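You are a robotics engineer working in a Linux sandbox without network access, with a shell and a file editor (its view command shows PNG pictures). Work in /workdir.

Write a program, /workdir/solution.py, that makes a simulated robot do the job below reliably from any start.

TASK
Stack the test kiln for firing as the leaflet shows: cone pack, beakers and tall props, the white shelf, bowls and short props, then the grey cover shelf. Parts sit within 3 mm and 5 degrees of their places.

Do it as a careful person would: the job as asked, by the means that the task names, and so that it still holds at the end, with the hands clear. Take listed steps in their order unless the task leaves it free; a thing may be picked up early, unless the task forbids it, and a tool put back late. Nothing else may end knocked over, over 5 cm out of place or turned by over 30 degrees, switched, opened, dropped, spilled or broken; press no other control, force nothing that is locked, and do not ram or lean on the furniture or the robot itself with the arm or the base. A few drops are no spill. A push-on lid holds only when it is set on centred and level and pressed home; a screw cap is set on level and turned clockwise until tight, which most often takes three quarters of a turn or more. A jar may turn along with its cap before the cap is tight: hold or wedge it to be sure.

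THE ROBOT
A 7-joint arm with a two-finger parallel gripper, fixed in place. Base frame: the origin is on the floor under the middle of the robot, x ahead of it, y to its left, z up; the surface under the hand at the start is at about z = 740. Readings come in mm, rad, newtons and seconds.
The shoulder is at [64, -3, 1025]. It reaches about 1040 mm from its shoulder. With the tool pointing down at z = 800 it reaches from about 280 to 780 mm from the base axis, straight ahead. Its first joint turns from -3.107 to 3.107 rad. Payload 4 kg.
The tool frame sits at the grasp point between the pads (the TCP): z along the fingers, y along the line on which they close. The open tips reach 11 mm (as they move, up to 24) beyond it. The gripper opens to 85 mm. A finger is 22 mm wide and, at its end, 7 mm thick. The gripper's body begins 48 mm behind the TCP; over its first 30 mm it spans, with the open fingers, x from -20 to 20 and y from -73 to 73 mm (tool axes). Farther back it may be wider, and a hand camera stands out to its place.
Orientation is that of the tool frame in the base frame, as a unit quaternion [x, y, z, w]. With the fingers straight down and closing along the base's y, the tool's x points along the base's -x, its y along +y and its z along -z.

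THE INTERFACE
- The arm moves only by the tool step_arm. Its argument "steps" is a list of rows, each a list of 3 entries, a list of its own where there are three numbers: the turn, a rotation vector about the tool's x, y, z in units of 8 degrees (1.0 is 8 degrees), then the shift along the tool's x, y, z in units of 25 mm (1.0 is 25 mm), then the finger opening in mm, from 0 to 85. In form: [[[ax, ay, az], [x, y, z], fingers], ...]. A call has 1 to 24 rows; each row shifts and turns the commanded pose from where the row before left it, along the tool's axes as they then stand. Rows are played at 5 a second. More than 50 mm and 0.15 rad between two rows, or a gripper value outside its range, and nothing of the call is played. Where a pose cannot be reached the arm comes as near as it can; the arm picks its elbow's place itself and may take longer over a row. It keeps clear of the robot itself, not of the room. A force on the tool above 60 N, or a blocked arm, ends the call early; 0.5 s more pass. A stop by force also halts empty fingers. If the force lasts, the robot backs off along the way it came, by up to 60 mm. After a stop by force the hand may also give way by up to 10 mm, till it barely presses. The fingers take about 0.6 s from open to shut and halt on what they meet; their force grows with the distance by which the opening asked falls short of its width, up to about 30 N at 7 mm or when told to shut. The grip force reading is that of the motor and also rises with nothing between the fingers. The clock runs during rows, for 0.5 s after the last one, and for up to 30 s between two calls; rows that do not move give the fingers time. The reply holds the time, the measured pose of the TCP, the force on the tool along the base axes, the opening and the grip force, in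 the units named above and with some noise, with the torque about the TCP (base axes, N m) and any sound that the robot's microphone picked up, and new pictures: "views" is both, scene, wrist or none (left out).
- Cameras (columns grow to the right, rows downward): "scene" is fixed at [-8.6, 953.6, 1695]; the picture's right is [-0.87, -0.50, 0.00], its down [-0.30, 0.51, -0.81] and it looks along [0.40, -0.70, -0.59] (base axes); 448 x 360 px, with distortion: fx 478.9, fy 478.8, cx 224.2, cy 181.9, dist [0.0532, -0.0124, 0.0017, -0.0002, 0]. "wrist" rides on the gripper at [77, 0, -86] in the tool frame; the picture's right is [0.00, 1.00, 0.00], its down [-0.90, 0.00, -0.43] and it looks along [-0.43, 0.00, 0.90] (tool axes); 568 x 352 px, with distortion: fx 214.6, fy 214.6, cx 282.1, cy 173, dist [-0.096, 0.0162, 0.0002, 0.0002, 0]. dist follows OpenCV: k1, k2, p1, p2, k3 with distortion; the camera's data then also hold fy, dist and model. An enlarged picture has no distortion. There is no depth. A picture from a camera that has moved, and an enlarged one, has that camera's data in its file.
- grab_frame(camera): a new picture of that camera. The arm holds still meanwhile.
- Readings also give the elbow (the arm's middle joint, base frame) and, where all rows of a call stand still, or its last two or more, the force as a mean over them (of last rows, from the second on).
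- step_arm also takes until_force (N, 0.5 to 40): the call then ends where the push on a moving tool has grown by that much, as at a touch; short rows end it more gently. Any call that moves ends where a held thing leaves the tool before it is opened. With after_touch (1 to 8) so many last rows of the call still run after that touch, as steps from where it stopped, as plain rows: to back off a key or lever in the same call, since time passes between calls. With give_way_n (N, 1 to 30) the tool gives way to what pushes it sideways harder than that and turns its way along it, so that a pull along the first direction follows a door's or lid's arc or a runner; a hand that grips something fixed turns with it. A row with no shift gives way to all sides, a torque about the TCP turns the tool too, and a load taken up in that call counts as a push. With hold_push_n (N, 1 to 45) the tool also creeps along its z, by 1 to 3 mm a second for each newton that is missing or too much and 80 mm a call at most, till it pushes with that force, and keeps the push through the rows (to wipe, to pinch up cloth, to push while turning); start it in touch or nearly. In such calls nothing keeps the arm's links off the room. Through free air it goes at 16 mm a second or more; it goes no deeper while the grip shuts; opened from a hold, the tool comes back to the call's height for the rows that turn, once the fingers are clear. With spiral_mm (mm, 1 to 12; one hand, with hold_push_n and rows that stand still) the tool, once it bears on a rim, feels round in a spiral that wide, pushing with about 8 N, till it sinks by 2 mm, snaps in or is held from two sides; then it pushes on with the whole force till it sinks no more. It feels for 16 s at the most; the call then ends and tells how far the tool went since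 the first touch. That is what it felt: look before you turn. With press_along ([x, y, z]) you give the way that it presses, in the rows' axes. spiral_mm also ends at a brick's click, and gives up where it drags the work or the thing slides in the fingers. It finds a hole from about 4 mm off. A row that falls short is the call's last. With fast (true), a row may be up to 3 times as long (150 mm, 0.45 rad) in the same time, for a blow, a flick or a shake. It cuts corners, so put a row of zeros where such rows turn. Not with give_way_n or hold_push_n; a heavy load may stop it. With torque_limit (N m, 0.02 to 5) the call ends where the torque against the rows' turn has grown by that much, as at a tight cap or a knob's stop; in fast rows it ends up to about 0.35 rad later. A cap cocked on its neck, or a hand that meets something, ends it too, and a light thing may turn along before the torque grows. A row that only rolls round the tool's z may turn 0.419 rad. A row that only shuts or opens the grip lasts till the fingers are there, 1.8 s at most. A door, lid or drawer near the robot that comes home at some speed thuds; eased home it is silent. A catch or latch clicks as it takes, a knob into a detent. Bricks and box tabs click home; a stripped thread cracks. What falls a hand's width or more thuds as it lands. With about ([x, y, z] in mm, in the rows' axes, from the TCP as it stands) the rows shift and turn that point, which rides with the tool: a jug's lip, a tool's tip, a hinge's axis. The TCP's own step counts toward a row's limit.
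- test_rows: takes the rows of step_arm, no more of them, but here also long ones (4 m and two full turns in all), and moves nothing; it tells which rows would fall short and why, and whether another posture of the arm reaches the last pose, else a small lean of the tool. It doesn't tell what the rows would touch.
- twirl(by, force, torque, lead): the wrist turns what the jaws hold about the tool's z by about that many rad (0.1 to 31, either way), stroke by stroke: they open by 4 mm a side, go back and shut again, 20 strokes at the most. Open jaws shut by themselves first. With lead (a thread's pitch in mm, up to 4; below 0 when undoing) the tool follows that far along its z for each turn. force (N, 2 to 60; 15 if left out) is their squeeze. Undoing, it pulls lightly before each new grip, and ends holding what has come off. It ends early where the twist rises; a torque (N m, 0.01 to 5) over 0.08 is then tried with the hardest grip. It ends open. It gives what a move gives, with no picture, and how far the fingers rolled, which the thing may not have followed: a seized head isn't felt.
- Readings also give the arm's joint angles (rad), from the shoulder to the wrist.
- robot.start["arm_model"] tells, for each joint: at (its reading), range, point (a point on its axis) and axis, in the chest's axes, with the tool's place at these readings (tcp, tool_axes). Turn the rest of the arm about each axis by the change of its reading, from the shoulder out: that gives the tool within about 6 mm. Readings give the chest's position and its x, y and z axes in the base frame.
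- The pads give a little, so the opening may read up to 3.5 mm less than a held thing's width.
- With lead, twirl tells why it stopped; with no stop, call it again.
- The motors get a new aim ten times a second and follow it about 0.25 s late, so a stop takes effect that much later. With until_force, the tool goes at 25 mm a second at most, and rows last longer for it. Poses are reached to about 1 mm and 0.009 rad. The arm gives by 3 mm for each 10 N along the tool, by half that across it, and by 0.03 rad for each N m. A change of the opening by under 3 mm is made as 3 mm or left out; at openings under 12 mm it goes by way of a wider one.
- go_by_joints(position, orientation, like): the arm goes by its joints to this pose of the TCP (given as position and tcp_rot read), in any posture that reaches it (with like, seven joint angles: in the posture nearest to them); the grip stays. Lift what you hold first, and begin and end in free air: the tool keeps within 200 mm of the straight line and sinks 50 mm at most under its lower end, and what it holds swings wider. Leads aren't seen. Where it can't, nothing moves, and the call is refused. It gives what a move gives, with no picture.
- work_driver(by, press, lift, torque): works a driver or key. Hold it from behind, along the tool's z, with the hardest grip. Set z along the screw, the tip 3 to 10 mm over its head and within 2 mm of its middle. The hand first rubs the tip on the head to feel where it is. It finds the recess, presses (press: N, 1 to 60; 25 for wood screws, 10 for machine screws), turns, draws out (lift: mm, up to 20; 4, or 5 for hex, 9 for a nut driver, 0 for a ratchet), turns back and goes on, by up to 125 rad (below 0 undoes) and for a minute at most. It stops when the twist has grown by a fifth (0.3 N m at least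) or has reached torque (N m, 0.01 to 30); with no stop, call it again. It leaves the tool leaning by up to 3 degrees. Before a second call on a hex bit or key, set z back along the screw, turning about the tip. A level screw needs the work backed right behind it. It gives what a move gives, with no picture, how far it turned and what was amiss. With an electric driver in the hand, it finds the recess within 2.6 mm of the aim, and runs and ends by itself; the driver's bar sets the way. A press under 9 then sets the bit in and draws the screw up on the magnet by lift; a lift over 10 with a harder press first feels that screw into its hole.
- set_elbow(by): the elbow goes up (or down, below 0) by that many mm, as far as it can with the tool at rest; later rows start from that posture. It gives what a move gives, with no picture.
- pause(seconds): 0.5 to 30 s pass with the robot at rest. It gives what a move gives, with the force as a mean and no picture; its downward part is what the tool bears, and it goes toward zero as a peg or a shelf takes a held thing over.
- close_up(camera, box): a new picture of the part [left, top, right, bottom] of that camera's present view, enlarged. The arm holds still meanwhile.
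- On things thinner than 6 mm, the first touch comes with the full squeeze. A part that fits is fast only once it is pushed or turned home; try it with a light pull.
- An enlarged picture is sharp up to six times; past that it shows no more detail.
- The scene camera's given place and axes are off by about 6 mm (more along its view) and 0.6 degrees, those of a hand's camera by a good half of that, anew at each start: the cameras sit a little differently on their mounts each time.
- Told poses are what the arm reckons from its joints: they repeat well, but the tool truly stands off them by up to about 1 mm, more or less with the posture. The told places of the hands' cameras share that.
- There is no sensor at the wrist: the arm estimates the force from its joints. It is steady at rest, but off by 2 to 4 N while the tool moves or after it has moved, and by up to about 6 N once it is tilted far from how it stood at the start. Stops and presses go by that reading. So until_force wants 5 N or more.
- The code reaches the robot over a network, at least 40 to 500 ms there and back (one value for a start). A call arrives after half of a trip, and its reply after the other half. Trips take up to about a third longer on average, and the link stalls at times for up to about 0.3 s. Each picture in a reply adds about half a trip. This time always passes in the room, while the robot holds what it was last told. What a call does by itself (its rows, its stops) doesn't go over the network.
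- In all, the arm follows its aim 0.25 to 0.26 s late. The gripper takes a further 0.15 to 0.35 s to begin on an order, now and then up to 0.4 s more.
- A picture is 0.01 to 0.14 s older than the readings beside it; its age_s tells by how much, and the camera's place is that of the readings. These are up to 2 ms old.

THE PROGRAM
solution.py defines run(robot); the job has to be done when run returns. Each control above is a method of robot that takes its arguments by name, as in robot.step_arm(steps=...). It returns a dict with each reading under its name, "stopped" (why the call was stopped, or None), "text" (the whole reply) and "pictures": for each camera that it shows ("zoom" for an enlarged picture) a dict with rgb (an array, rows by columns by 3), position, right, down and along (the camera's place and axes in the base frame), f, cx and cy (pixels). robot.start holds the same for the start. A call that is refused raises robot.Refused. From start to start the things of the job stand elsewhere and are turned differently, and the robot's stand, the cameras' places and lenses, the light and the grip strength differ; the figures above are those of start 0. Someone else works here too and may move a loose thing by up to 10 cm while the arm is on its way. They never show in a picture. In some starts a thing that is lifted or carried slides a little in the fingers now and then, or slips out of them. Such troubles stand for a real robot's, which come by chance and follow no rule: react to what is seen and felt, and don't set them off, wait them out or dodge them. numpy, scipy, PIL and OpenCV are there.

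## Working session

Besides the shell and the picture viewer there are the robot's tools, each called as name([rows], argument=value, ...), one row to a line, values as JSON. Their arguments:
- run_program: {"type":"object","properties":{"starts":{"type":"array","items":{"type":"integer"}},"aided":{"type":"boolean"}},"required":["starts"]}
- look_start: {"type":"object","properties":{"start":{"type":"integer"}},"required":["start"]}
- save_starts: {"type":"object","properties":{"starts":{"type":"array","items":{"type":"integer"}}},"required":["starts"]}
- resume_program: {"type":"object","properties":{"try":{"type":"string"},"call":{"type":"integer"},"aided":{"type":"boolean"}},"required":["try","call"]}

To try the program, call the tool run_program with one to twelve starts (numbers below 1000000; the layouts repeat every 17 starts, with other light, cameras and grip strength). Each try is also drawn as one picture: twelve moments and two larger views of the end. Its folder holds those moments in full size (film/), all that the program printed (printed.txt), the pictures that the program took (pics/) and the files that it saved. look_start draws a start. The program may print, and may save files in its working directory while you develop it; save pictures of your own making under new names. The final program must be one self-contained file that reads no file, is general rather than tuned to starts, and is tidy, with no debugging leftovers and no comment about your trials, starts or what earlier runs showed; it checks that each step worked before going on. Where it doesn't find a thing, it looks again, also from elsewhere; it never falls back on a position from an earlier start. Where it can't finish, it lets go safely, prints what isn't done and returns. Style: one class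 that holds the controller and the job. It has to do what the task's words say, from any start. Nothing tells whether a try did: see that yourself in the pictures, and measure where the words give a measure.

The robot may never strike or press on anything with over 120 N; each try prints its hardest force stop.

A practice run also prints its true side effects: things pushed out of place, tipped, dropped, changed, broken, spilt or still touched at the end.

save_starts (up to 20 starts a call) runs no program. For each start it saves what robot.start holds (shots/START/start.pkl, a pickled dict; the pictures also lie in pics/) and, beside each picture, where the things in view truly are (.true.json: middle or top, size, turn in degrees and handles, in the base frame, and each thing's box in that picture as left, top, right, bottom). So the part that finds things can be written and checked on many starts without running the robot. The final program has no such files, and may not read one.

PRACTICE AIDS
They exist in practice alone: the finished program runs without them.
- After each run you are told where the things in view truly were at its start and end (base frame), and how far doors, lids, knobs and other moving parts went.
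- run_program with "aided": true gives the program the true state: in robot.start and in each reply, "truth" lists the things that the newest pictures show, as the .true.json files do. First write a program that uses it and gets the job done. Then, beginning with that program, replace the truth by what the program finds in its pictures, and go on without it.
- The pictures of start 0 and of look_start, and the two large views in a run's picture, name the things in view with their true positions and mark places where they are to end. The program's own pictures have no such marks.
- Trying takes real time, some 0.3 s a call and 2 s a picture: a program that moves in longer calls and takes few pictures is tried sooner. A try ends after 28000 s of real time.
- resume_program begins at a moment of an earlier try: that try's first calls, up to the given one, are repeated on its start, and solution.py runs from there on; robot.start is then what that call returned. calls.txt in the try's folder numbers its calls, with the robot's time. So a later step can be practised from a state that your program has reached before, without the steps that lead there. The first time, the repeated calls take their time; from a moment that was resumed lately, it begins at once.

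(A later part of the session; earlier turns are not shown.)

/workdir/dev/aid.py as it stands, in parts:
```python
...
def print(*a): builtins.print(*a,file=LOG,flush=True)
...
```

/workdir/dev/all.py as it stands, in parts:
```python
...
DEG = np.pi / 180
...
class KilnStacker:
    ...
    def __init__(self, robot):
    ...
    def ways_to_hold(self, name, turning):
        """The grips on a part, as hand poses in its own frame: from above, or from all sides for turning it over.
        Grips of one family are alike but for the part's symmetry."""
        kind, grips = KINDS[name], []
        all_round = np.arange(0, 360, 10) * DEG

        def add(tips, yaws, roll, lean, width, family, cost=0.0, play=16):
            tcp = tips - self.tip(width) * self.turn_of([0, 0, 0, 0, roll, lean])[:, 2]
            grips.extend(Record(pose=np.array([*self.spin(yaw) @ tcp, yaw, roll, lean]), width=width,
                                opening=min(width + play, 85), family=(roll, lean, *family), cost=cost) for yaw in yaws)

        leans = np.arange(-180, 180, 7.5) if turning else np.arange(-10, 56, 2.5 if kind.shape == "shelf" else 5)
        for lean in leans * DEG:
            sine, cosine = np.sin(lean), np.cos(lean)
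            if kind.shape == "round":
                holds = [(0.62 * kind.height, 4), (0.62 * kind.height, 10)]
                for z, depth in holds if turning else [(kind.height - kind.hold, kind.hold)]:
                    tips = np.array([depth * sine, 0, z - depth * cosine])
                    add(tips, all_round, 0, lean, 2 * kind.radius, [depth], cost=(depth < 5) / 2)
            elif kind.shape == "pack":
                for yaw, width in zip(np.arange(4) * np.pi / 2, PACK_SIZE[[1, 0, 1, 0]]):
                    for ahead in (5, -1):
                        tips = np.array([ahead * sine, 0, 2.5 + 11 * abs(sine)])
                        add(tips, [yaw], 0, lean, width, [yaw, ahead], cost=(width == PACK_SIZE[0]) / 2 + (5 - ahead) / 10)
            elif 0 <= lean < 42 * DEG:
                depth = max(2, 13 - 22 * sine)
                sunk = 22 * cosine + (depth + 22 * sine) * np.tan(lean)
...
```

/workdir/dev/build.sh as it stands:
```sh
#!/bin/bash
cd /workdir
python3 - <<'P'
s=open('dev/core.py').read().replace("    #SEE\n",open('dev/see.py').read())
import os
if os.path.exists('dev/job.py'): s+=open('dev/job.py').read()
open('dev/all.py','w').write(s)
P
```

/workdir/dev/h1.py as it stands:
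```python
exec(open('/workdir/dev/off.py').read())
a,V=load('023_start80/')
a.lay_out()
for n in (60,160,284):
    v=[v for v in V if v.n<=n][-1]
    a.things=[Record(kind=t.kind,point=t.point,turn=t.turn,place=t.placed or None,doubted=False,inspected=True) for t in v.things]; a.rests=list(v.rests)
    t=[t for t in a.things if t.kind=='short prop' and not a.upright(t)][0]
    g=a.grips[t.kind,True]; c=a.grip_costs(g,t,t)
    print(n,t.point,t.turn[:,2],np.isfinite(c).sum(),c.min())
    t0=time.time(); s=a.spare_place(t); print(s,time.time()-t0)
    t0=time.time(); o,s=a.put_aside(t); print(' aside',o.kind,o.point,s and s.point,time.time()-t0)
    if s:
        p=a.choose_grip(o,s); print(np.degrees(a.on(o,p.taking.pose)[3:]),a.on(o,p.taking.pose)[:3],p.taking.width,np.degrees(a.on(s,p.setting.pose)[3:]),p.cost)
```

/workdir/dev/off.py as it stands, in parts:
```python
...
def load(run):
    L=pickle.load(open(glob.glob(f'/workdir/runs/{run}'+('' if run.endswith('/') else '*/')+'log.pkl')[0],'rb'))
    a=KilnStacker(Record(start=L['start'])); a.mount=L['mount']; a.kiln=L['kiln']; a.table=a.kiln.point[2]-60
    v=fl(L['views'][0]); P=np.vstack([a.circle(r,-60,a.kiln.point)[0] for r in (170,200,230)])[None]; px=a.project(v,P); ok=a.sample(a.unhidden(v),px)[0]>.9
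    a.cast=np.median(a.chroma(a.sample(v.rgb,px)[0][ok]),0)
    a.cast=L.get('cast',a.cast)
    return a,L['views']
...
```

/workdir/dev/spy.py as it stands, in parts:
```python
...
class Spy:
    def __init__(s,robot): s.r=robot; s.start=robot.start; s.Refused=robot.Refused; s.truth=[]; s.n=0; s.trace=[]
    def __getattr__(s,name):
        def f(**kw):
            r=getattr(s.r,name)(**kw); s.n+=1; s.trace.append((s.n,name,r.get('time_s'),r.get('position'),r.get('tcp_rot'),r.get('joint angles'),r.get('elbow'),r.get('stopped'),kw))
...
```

```bash
cd /workdir; python3 - <<'E'
p='dev/job.py'; s=open(p).read()
s=s.replace("        all_round = np.arange(0, 360, 10) * DEG\n","        all_round = np.arange(0, 360, 2.5) * DEG\n")
s=s.replace("add(tips, all_round, 0, lean, 2 * kind.radius","add(tips, all_round[::4], 0, lean, 2 * kind.radius")
open(p,'w').write(s)
E
dev/build.sh; python3 dev/h1.py; cat dev/all.py dev/spy.py > solution.py
```

```text
60 [802.92  36.76 753.08] [-0.38  0.92  0.  ] 1 3.794309692440674
namespace(kind='short prop', point=array([366.93, 327.04, 753.08]), turn=array([[-0.  , -0.71, -0.71],
       [ 0.  , -0.71,  0.71],
       [-1.  ,  0.  ,  0.  ]])) 1.5140655040740967
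 aside short prop [802.92  36.76 753.08] [366.93 327.04 753.08] 1.5631484985351562
[22.47  0.    5.  ] [792.23  59.39 767.19] 50.0 [45. -0.  0.] 7.798117410236507
160 [803.13  37.88 751.46] [-0.38  0.92  0.03] 0 inf
None 2.327127456665039
 aside tall prop [718.13  20.43 800.05] [558.47 232.44 740.05] 2.5928406715393066
[-10.  -0.   0.] [718.13  20.43 870.09] 26.0 [20. -0.  0.] 0.044200028956908756
284 [803.13  37.88 751.46] [-0.38  0.92  0.03] 0 inf
None 2.3783302307128906
 aside bowl [574.49  20.73 883.05] [ 435.88 -136.81  740.05] 2.5994842052459717
[ 0. -0.  0.] [574.49  20.73 916.89] 46.0 [-20.  -0.   0.] 0.09127718762629249
```

resume_program(try="023_start80", call=44, aided=true)

```text
start 80: the program crashed; ended at 84 s after 0 calls; force stops 0; side effects: none; picture: runs/024_start80/film.png
truly, at the start (base frame, mm): tall kiln prop middle [459.0, -88.0, 777.0], turned 136.0 degrees; tall kiln prop middle [513.0, 156.0, 777.0], turned 95.0 degrees; tall kiln prop middle [519.0, 329.0, 777.0], turned 83.0 degrees; short kiln prop middle [619.0, -272.0, 765.0], turned -27.0 degrees; short kiln prop middle [527.0, -226.0, 765.0], turned -30.0 degrees; white kiln shelf middle [757.0, 315.0, 774.0], turned -89.0 degrees; grey cover shelf middle [765.0, -245.0, 771.0], turned -90.0 degrees; blue beaker middle [394.0, -85.0, 769.0], turned -134.0 degrees; small pink bowl middle [619.0, -450.0, 756.0], turned -82.0 degrees; green beaker middle [437.0, 156.0, 769.0], turned 5.0 degrees; small pink bowl middle [580.0, -155.0, 756.0], turned -143.0 degrees; yellow beaker middle [471.0, 43.0, 769.0], turned -40.0 degrees; small pink bowl middle [405.0, -293.0, 756.0], turned 170.0 degrees; cone pack middle [595.0, -322.0, 763.0], turned -173.0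 degrees
truly, at the end (base frame, mm): tall kiln prop middle [459.0, -88.0, 777.0], turned 136.0 degrees; tall kiln prop middle [513.0, 156.0, 777.0], turned 95.0 degrees; tall kiln prop middle [519.0, 329.0, 777.0], turned 83.0 degrees; short kiln prop middle [792.0, 61.0, 752.0], turned 23.0 degrees; short kiln prop middle [619.0, -272.0, 765.0], turned -27.0 degrees; short kiln prop middle [527.0, -226.0, 765.0], turned -30.0 degrees; white kiln shelf middle [757.0, 315.0, 774.0], turned -89.0 degrees; grey cover shelf middle [765.0, -245.0, 771.0], turned -90.0 degrees; blue beaker middle [394.0, -85.0, 769.0], turned -134.0 degrees; small pink bowl middle [619.0, -450.0, 756.0], turned -82.0 degrees; green beaker middle [437.0, 156.0, 769.0], turned 5.0 degrees; small pink bowl middle [580.0, -155.0, 756.0], turned -143.0 degrees; yellow beaker middle [471.0, 43.0, 769.0], turned -40.0 degrees; small pink bowl middle [405.0, -293.0, 756.0], turned 170.0 degrees; cone pack middle [595.0, -322.0, 763.0], turned -173.0 degrees; shelf rest middle [757.0, 315.0, 755.0], turned -89.0 degrees
Traceback (most recent call last):
  File "solution.py", line 1486, in run
    a=Dev(Spy(robot)); t=time.time()
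  File "solution.py", line 83, in __init__
    self.lens = robot.start["pictures"]["wrist"]
                ~~~~~~~~~~~~~~~~~~~~~~~^^^^^^^^^
KeyError: 'wrist'
```

```bash
cd /workdir; python3 - <<'E'
p='dev/spy.py'; s=open(p).read()
s=s.replace("    def __init__(s,robot): s.r=robot; s.start=robot.start;","    def __init__(s,robot):\n        if 'wrist' not in (robot.start.get('pictures') or {}): robot.start={**robot.start,**robot.grab_frame(camera='wrist')}\n        s.r=robot; s.start=robot.start;")
open(p,'w').write(s)
E
cat dev/all.py dev/spy.py > solution.py; grep -n "__init__" -A3 dev/spy.py | head
```

```text
9:    def __init__(s,robot):
10-        if 'wrist' not in (robot.start.get('pictures') or {}): robot.start={**robot.start,**robot.grab_frame(camera='wrist')}
11-        s.r=robot; s.start=robot.start; s.Refused=robot.Refused; s.truth=[]; s.n=0; s.trace=[]
12-    def __getattr__(s,name):
```

resume_program(try="023_start80", call=44, aided=true)

```text
start 80: the program ran to its end; ended at 662 s after 336 calls; force stops 0; side effects: none; picture: runs/025_start80/film.png
truly, at the start (base frame, mm): tall kiln prop middle [459.0, -88.0, 777.0], turned 136.0 degrees; tall kiln prop middle [513.0, 156.0, 777.0], turned 95.0 degrees; tall kiln prop middle [519.0, 329.0, 777.0], turned 83.0 degrees; short kiln prop middle [619.0, -272.0, 765.0], turned -27.0 degrees; short kiln prop middle [527.0, -226.0, 765.0], turned -30.0 degrees; white kiln shelf middle [757.0, 315.0, 774.0], turned -89.0 degrees; grey cover shelf middle [765.0, -245.0, 771.0], turned -90.0 degrees; blue beaker middle [394.0, -85.0, 769.0], turned -134.0 degrees; small pink bowl middle [619.0, -450.0, 756.0], turned -82.0 degrees; green beaker middle [437.0, 156.0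, 769.0], turned 5.0 degrees; small pink bowl middle [580.0, -155.0, 756.0], turned -143.0 degrees; yellow beaker middle [471.0, 43.0, 769.0], turned -40.0 degrees; small pink bowl middle [405.0, -293.0, 756.0], turned 170.0 degrees; cone pack middle [595.0, -322.0, 763.0], turned -173.0 degrees
truly, at the end (base frame, mm): tall kiln prop middle [603.0, 86.0, 837.0], turned 166.0 degrees; tall kiln prop middle [603.0, -46.0, 837.0], turned 28.0 degrees; short kiln prop middle [603.0, -45.0, 908.0], turned 161.0 degrees; short kiln prop middle [603.0, 86.0, 908.0], turned 4.0 degrees; white kiln shelf middle [641.0, 20.0, 878.0], turned -90.0 degrees; grey cover shelf middle [640.0, 21.0, 934.0], turned -90.0 degrees; blue beaker middle [576.0, 20.0, 829.0], turned -124.0 degrees; small pink bowl middle [675.0, -39.0, 899.0], turned -72.0 degrees; green beaker middle [672.0, -34.0, 829.0], turned -23.0 degrees; small pink bowl middle [675.0, 80.0, 899.0], turned -66.0 degrees; yellow beaker middle [672.0, 76.0, 829.0], turned -39.0 degrees; small pink bowl middle [573.0, 20.0, 899.0], turned -148.0 degrees; cone pack middle [641.0, 20.0, 823.0], turned -90.0 degrees
The kiln is stacked.
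```

```bash
cd /workdir; grep -v "admit False" runs/025_start80/log.txt | sed -n 14,50p; python3 dev/fe.py 025 | head -1
```

```text
  30 admit True bowl [ 620.5 -447.4  739.9] tilt 0 yaw 0 like 0.94/2.7
  30 admit True bowl [ 407.8 -291.5  739.9] tilt 0 yaw 0 like 0.95/2.5
  30 admit True bowl [ 582.1 -154.4  739.9] tilt 0 yaw 0 like 0.95/3.0
  30 admit True short prop [792.9  63.  739.9] tilt 0 yaw 0 like 0.60/3.0
  34 update inspect cone pack like 0.91/2.0 moved [ 0.7 -0.8  0. ] turned [0.  0.  3.9] | fit-true [ 1.5 -0.3 -0.1] tilt 0 yaw -173.0
34 t=147.9 CARRY short prop [792.9  63.  739.9] tilt 0 yaw 0 -> [557.9 417.8 739.9] tilt 0
  37 update approach short prop like 0.58/1.0 moved [-0.6 -0.7  0. ] turned [0. 0. 0.] | fit-true [ 0.3  1.3 12.9] tilt 90 yaw 23.0
  42 update search white shelf like 0.95/2.0 moved [0.5 0.  0. ] turned [ 0.   0.  -0.1] | fit-true [1.9 0.3 0.4] tilt 0 yaw -89.0
  42 update search grey shelf like 0.92/1.9 moved [0.1 1.  0. ] turned [0.  0.  0.3] | fit-true [ 1.5  1.8 -0.1] tilt 0 yaw -90.0
  42 update search cone pack like 0.85/0.6 moved [0.7 2.9 0. ] turned [0.  0.  3.5] | fit-true [ 2.2  2.6 -0.1] tilt 0 yaw -173.0
  42 update search short prop like 0.91/1.0 moved [-0.2 -0.1  0. ] turned [0. 0. 0.] | fit-true [ 0.7  0.1 -0.1] tilt 0 yaw -27.0
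  42 update search bowl like 0.89/0.7 moved [0.3 1.1 0. ] turned [0. 0. 0.] | fit-true [ 1.8  3.7 -0.1] tilt 0 yaw -82.0
  42 update search bowl like 0.92/1.0 moved [0.9 0.8 0. ] turned [0. 0. 0.] | fit-true [ 3.   1.4 -0.1] tilt 0 yaw -143.0
  42 admit True short prop [802.5  38.6 752.9] tilt 90 yaw 113 like 0.97/2.0
  46 update inspect short prop like 0.95/2.0 moved [0.8 0.2 0.2] turned [-1.6  2.6  0.2] | fit-true [1.6 0.9 0.9] tilt 90 yaw 23.0
46 t=171.1 CARRY short prop [803.3  38.8 753.1] tilt 90 yaw 113 -> [366.9 327.  752.9] tilt 90
  49 update approach short prop like 0.82/1.0 moved [0.5 0.7 0. ] turned [ 0.  -0.   0.3] | fit-true [1.9 1.5 0.9] tilt 90 yaw 23.0
  52 shut w=50.0 hand [23.  -0.4  4.2] F=[-2.0, -2.0, 2.2]
  57 held measure_held short prop like 0.93/0.0 moved [-1.  -1.  -1.5] turned [-1.1  1.1  0. ] | fit-true [ 0.9  1.3 -0.5] tilt 90 yaw 45.0
  58 down off [ 0.2  0.3 -0.9] F=[-1.6, 0.8, 0.4] hand [45.   0.   1.4] J3=-0.056
  61 update carry short prop like 0.82/1.0 moved [0.5 0.7 0. ] turned [0.  0.  0.1] | fit-true [1.7 1.4 0.9] tilt 90 yaw 45.0
  65 update inspect short prop like 0.96/2.0 moved [ 0.  -0.9 -0.3] turned [-13.1  11.7  -0.2] | fit-true [1.8 0.6 0.2] tilt 90 yaw 45.0
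65 t=202.2 CARRY short prop [367.5 326.9 752.7] tilt 91 yaw 135 -> [349.3 344.7 739.9] tilt 0
  65 sweep None lean cut 6 at [4 8] from [368.5 258.9 851.1] [50.  -0.1 14.3] to [337.7 358.6 801.4] [-45.1  -5.   38.5]
  68 update approach short prop like 0.89/1.0 moved [-0.5  0.2  0. ] turned [ 0.  -0.   0.2] | fit-true [1.3 0.7 0.2] tilt 90 yaw 45.0
  71 shut w=25.8 hand [-45.1  -5.2  38.5] F=[-0.9, -0.1, 3.4]
  77 held measure_held short prop like 0.87/0.0 moved [ 1.5 -2.9  0.4] turned [-5.3 -1.2  0.5] | fit-true [ 1.2 -0.6  0.6] tilt 179 yaw -149.0
  80 down off [-0.2 -0.2  1.4] F=[0.3, -2.6, 8.8] hand [ 89.9   1.4 -47.4] J3=-0.374
  83 update carry short prop like 0.95/1.0 moved [-0.1  3.1  0. ] turned [0. 0. 0.] | fit-true [ 2.1  0.8 -0.1] tilt 180 yaw -149.0
  87 update inspect short prop like 0.98/2.0 moved [-0.  -0.2  0. ] turned [0. 0. 0.] | fit-true [ 2.1  0.6 -0.1] tilt 180 yaw -149.0
87 t=242.2 CARRY cone pack [ 596.5 -322.3  739.9] tilt 0 yaw -173 -> [641.8  20.5 799.9] tilt 0
  90 update approach cone pack like 0.83/1.0 moved [-0.2 -0.3  0. ] turned [0. 0. 0.] | fit-true [ 1.3 -0.6 -0.1] tilt 0 yaw -173.0
  93 shut w=43.9 hand [-82.7  -0.1  -5.1] F=[0.1, 0.3, -0.1]
  97 held measure_held cone pack like 0.79/0.0 moved [ 0.6  0.2 -1.3] turned [-0.  -0.4 -0.1] | fit-true [ 1.1  0.7 -1.5] tilt 0 yaw -90.0
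  98 down off [ 0.5 -0.3 -0.5] F=[-2.8, -1.0, 2.1] hand [-0.1 -0.  -5.3] J3=-0.166
  101 update carry cone pack like 0.85/1.0 moved [ 1.4 -0.4  0. ] turned [ 0.  -0.  -0.5] | fit-true [ 2.2  0.  -0.1] tilt 0 yaw -90.0
101 t=268.9 CARRY blue beaker [395.9 -85.2 739.9] tilt 0 yaw 0 -> [577.8  20.5 799.9] tilt 0
025_start80 ky 20 kiln [ 1.8  0.5 -0.1] mount [-3.  -0.   1.9] err [1.  0.  0.6 1.4 1.  1.  1.  1.  0.9 1.6 0.8 1.  1.  1.3 1. ] ang 180.0
```

```bash
cd /workdir; cat dev/lv.py | head -20; python3 - <<'E'
exec(open('/workdir/dev/off.py').read())
a,V=load('025_start80/')
ims=[cv2.resize(v.rgb[...,::-1],(520,int(520*v.rgb.shape[0]/v.rgb.shape[1]))) for v in V if v.tag in('inspect','approach','carry') and 44<v.n<90][:9]
H=max(i.shape[0] for i in ims)
ims=[np.pad(i,((0,H-i.shape[0]),(0,0),(0,0))) for i in ims]
while len(ims)%3: ims.append(ims[0]*0)
im=np.vstack([np.hstack(ims[k:k+3]) for k in range(0,len(ims),3)])
cv2.imwrite('v/a.png',cv2.resize(im,None,fx=.75,fy=.75)); print(im.shape)
E
```

```text
import pickle,sys,cv2,numpy as np
sys.path.insert(0,'/workdir'); from sheet import sheet
def load(run):
    import glob
    return pickle.load(open(glob.glob(f'/workdir/runs/{run}*/log.pkl')[0],'rb'))
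def show(views,out='/workdir/v/a.png',cols=3,scale=1.0):
    sheet([v.rgb[...,::-1].astype(np.uint8).copy() for v in views],out,cols,scale,[f'{v.n} {v.tag}' for v in views])
if __name__=='__main__':
    L=load(sys.argv[1]); import re
    V=[v for v in L['views'] if re.search(sys.argv[2],f'{v.n} {v.tag}')]
    show(V,cols=int(sys.argv[3]) if len(sys.argv)>3 else 3,scale=float(sys.argv[4]) if len(sys.argv)>4 else 1); print(len(V))
(963, 1560, 3)
```

View /workdir/v/a.png

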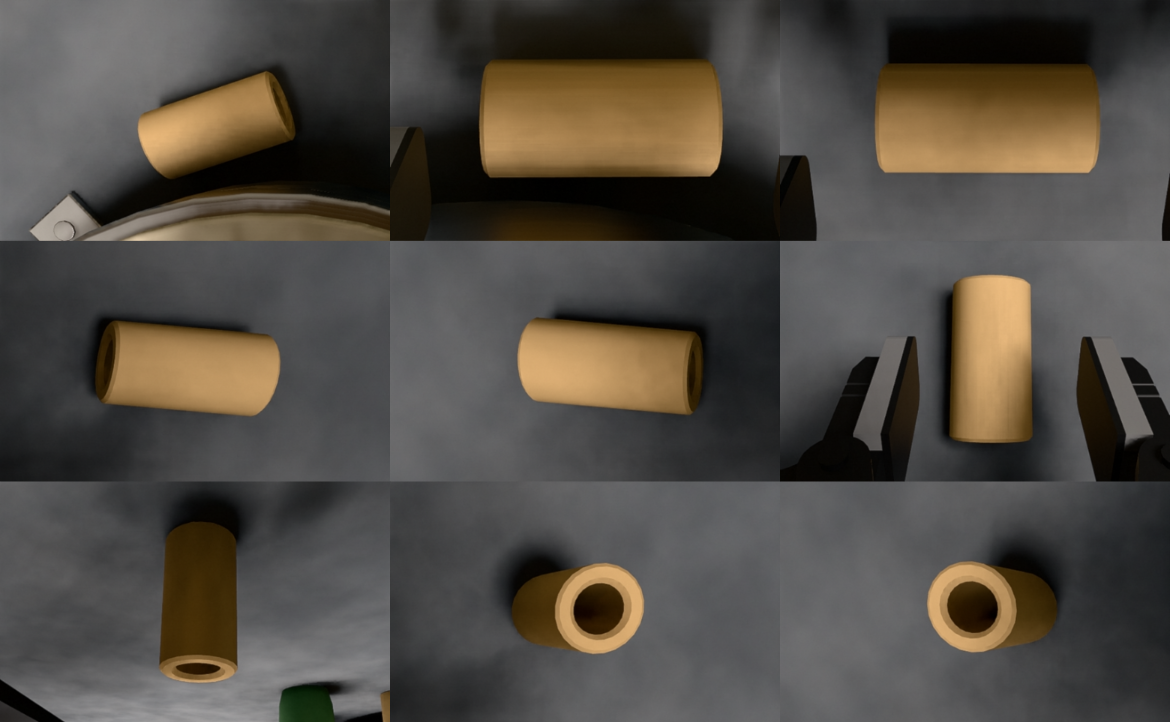

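```bash
cd /workdir; for f in core see job; do awk -v f=$f 'length>120{print f":"NR": "$0}' dev/$f.py; done
```

```text
core:28:                     + [(COLLAR_CIRCLE * np.cos(a), COLLAR_CIRCLE * np.sin(a), COLLAR_HEIGHT, COLLAR_RADIUS) for a in THIRDS]
core:54:            ([(40, -470), (-200, -440), (-220, -150), (-220, 150), (-200, 440), (40, 450), (150, 130), (150, -130)], 300)]
core:159:         low, high = (np.sqrt(np.maximum(span**2 - wrist[..., 2] ** 2, 0)) for span in self.stretch(self.held and self.held.thing))
core:204:         return np.array(posts + [post for thing in self.things if thing is not without for post in self.cylinders(thing)])
core:224:         """For each pose, the least distance between the balls that ride on the tool and all that rises above the ground."""
core:235:             gap = np.minimum(gap, np.where((beside > 0) & (above > 0), np.hypot(beside, above), np.maximum(beside, above)))
core:288:         """Poses round the shoulder from start to goal. They lean less on the way where the wrist would else flip over."""
core:317:         path = self.within_reach(np.vstack([np.linspace(start, across[0], 8), across, np.linspace(across[-1], goal, 8)]))
core:359:             goal = np.array([*(self.shoulder + reach * self.heading(outward))[:2], self.table + height, outward, 0, lean * DEG])
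core:550:                 table = self.project(overview, np.vstack([self.circle(r, -KILN_HEIGHT, centre)[0] for r in (170, 200, 230)]))
core:551:                 self.cast = np.median(self.chroma(self.sample(overview.rgb, table)[self.sample(overview.clear, table) > 0.9]), 0)
see:19:                 rows += [[*(start + (end - start) * (k + 0.5) / count), *((end - start) / count), *beside, *normal, crease, painted]
see:45:         parts = [self.loft(np.array([wider, window, window + top, wider + top]) @ self.spin(a).T, False) for a in THIRDS]
see:74:         """1 at edges that may be the outline of a part of this kind, and little where its colour is stronger outside."""
see:82:         enter, leave = (np.clip((z - points[:, 2:]) / np.maximum(rays[..., 2], 1), 0, 1) for z in (posts[:, 4], posts[:, 2] - 2))
see:84:         return ~((leave > enter) & (np.linalg.norm(offsets - nearest[..., None] * rays[..., :2], axis=-1) < posts[:, 3])).any(1)
see:117:             contrast = np.linalg.norm(self.sample(view.tone, pixels + step) - self.sample(view.tone, pixels - step), axis=-1)
see:119:             painted = np.where(edges.outline, inside * self.polarity(view, thing.kind, pixels, step), np.maximum(inside, outside))
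see:156:                 contrast = np.linalg.norm(self.sample(view.tone, lines + step) - self.sample(view.tone, lines - step), axis=-1)
see:157:                 contrast *= np.where((edges.outline & edges.painted)[:, None], self.polarity(view, thing.kind, lines, 2.5 * step), 1)
see:166:                 weights.append(edges.weight / 12 * self.sample(view.clear, lines).min(1) * np.clip(contrast.max(1) / 0.15 - 0.2, 0, 1))
see:171:                 change = np.linalg.solve(slopes.T * trust @ slopes + np.eye(len(freedom)), slopes.T * trust @ gaps - amounts)
see:177:         """The ways in which a part stands, or lies when it has fallen: its turn and its origin's height over the ground."""
see:180:             return [(self.spin(yaw), 0.0) for yaw in {"round": yaws[:1], "pack": yaws[:12], "shelf": yaws[:8]}[kind.shape]]
see:189:         return [(self.spin(yaw) @ tipped, lift) for yaw in yaws] + [(FINGERS_DOWN, kind.height)] * (kind.shape == "round")
see:209:             rough.append((share.max(), Record(kind=guess.kind, point=guess.point + shifts[share.argmax()], turn=guess.turn)))
see:228:         total = sum(self.floor_plan(view, view.clear * image, corner, size, z, cell) for view, image in zip(views, images))
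see:229:         cells = np.stack(np.meshgrid(*(corner[i] + np.arange(0, size[i], cell) for i in (0, 1)), z, indexing="ij"), -1)[:, :, 0]
see:253:             images = [self.colour(view, name) * np.minimum(view.saturation / (4 * KINDS[name].colour[2]), 2) for view in views]
see:258:             share, seen, cells = self.plans(views, images, centre[2] + 11, centre, [min(radius, TABLE_FRONT), min(radius, TABLE_HALF)], 3.0)
see:259:             score = (self.ring_mean(share, -9, 12, 3.0) - self.ring_mean(share, 45, 60, 3.0)) * np.minimum(0.6 + 0.2 * seen, 1)
see:271:             light, seen, cells = self.plans(views, [view.tone.mean(-1) for view in views], z + 9, self.kiln.point, [TABLE_FRONT, TABLE_HALF], 3.0)
see:273:             hole, inner, outer, beyond = (self.ring_mean(light, *radii, 3.0) for radii in ((18, 38), (47, 62), (78, 90), (100, 112)))
see:284:         return any(np.linalg.norm(balls[:, None] - (self.outline(other)[:, :3] @ other.turn.T + other.point), axis=-1).min() < 3.5
see:291:         """Adds to the known things those missing ones that the pictures show, standing or fallen, with this merit at least."""
see:294:                 guesses = [Record(kind="white shelf", point=spot, turn=turn) for turn, _ in self.postures("white shelf", False)]
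see:317:                 best = sorted(views, key=lambda view: np.linalg.norm(view.eye - spot) / 1000 - self.likeness(probe, [view], posts)[1][0])
see:318:                 guesses = [self.resting(name, spot, *posture) for name in names for posture in self.postures(name, fallen)]
see:322:         """How far a fit can be trusted: less if little of it is seen, or if a closer look has shown the like of it wrong."""
see:323:         wrong = sum(other.kind == fit.kind and np.linalg.norm(self.middle(other) - self.middle(fit)) < 12 for other in self.refuted)
see:332:             lights = [self.sample(view.tone, pixels).mean(-1)[self.sample(view.clear, pixels) > 0.9] for pixels in (face, around)]
see:338:         """Takes a good fit among the known things. What has fallen, or turns up once the work has begun, wants a closer look."""
job:19:         return np.vstack([self.circle(kind.radius + margin, z, count=8)[0] for z in (-margin / 2, kind.height + margin / 2)]) @ thing.turn.T + thing.point
job:57:         poses = np.array([self.eye_pose(eye + lift * UP, outward + yaw, lean, roll) for lift, yaw, lean, roll in options])
job:61:         costs = ((right / along / 1.2) ** 2 + ((down / along + 0.15) / 0.6) ** 2 + np.linalg.norm(eyes - eye, axis=1) / 80
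job:72:             if thing is not busy and not thing.doubted and not self.covered(thing) and np.linalg.norm(thing.point - point) < 170:
job:106:         """Looks over the whole table, and again from other places while parts are missing; tells whether all are found."""
job:155:                         add(tips, [yaw], 0, lean, width, [yaw, ahead], cost=(width == PACK_SIZE[0]) / 2 + (5 - ahead) / 10)
job:185:                 gaps[these] = self.clearance(poses[these], self.hand_shape(opening), thing, max(ground, place.point[2] * self.upright(place)))
job:188:         costs = 0.5 * twist**2 + 8 * poses[:, 4] ** 2 + 2 * poses[:, 5] ** 2 + strain + 6 * np.exp(-np.maximum(gaps, 0) / 4)
job:208:         spots = np.vstack([self.shoulder + reach * self.heading(np.arange(-70, 71, 5) * DEG) for reach in range(400, 660, 50)])
job:211:         spots = spots[(spots[:, 0] > self.kiln.point[0] - TABLE_FRONT + 70 + radius) & (abs(spots[:, 1] - self.kiln.point[1]) < 560)]
job:213:         merit = np.minimum(room, 70 if self.upright(thing) else 130) - 0.03 * np.linalg.norm(spots - thing.point, axis=1)
job:217:                 self.apart(other.point, rest) > radius + KINDS[other.kind].radius for other in self.things if other is not thing)]
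job:231:                     steps = [(self.resting(thing.kind, spot, *posture), standing[::3]) for posture in self.postures(thing.kind, True)[:24:3]]
job:276:             if self.update(thing, [self.look(self.frame(thing, 10))], 6) is False or not self.neighbours_unmoved(thing.point, thing):
job:279:             if self.near(self.on(thing, grip.pose), aim, 6, 0.12) and np.isfinite(self.grip_costs([grip], thing, thing)[0]):
job:295:                 if KINDS[thing.kind].shape == "shelf" and abs(thing.point[2] - self.table - REST_HEIGHT) < 4 and len(self.rests) < 2:
job:307:         return Record(kind=self.held.thing.kind, point=self.reading["position"] + turn @ self.held.point, turn=turn @ self.held.turn)
job:312:         view, posts = self.look(np.vstack([self.frame(thing, 8), self.frame(thing, 8) - 18 * UP])), self.obstacles(self.held.thing)
job:316:                             [0, 0, 0, *(0.015 if steady else 0.04) * across], [0, 0, 0, *0.01 * level], [0, 0, 0, *0.01 * UP]])
job:404:         polar = ([(0, 0, 0)] + [(BEAKER_CIRCLE, a, 0) for a in BEAKER_PLACES.values()] + [(COLLAR_CIRCLE, a, 0) for a in THIRDS]
job:405:                  + [(0, 0, shelf)] + [(BOWL_CIRCLE, a + 60 * DEG, upper) for a in THIRDS] + [(COLLAR_CIRCLE, a, upper) for a in THIRDS]
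job:433:         """Looks into the stack from three sides; tells whether all that was placed and can be seen is still in its place."""
job:435:         points = np.vstack([self.circle(115, z, self.kiln.point, 12)[0] for z in (0, max(self.span(thing)[1] for thing in placed) - self.kiln.point[2])])
job:437:         views = [self.view_from(self.kiln.point, side, 290, points, back) for side, back in ((240, 0), (0, 220), (-240, 0))]
job:470:                   and abs(self.span(other)[0] - self.span(thing)[0]) < 40 and (other.place is None or other.point[2] > thing.point[2] - 25)]
job:485:                   key=lambda thing: (max(self.apart(thing.point, self.kiln.point), KILN_RADIUS), self.apart(thing.point, place.point)))
job:490:             if thing is not due and KINDS[thing.kind].shape == "round" and (self.fallen(thing) or self.gets_boxed_in(thing)):
```

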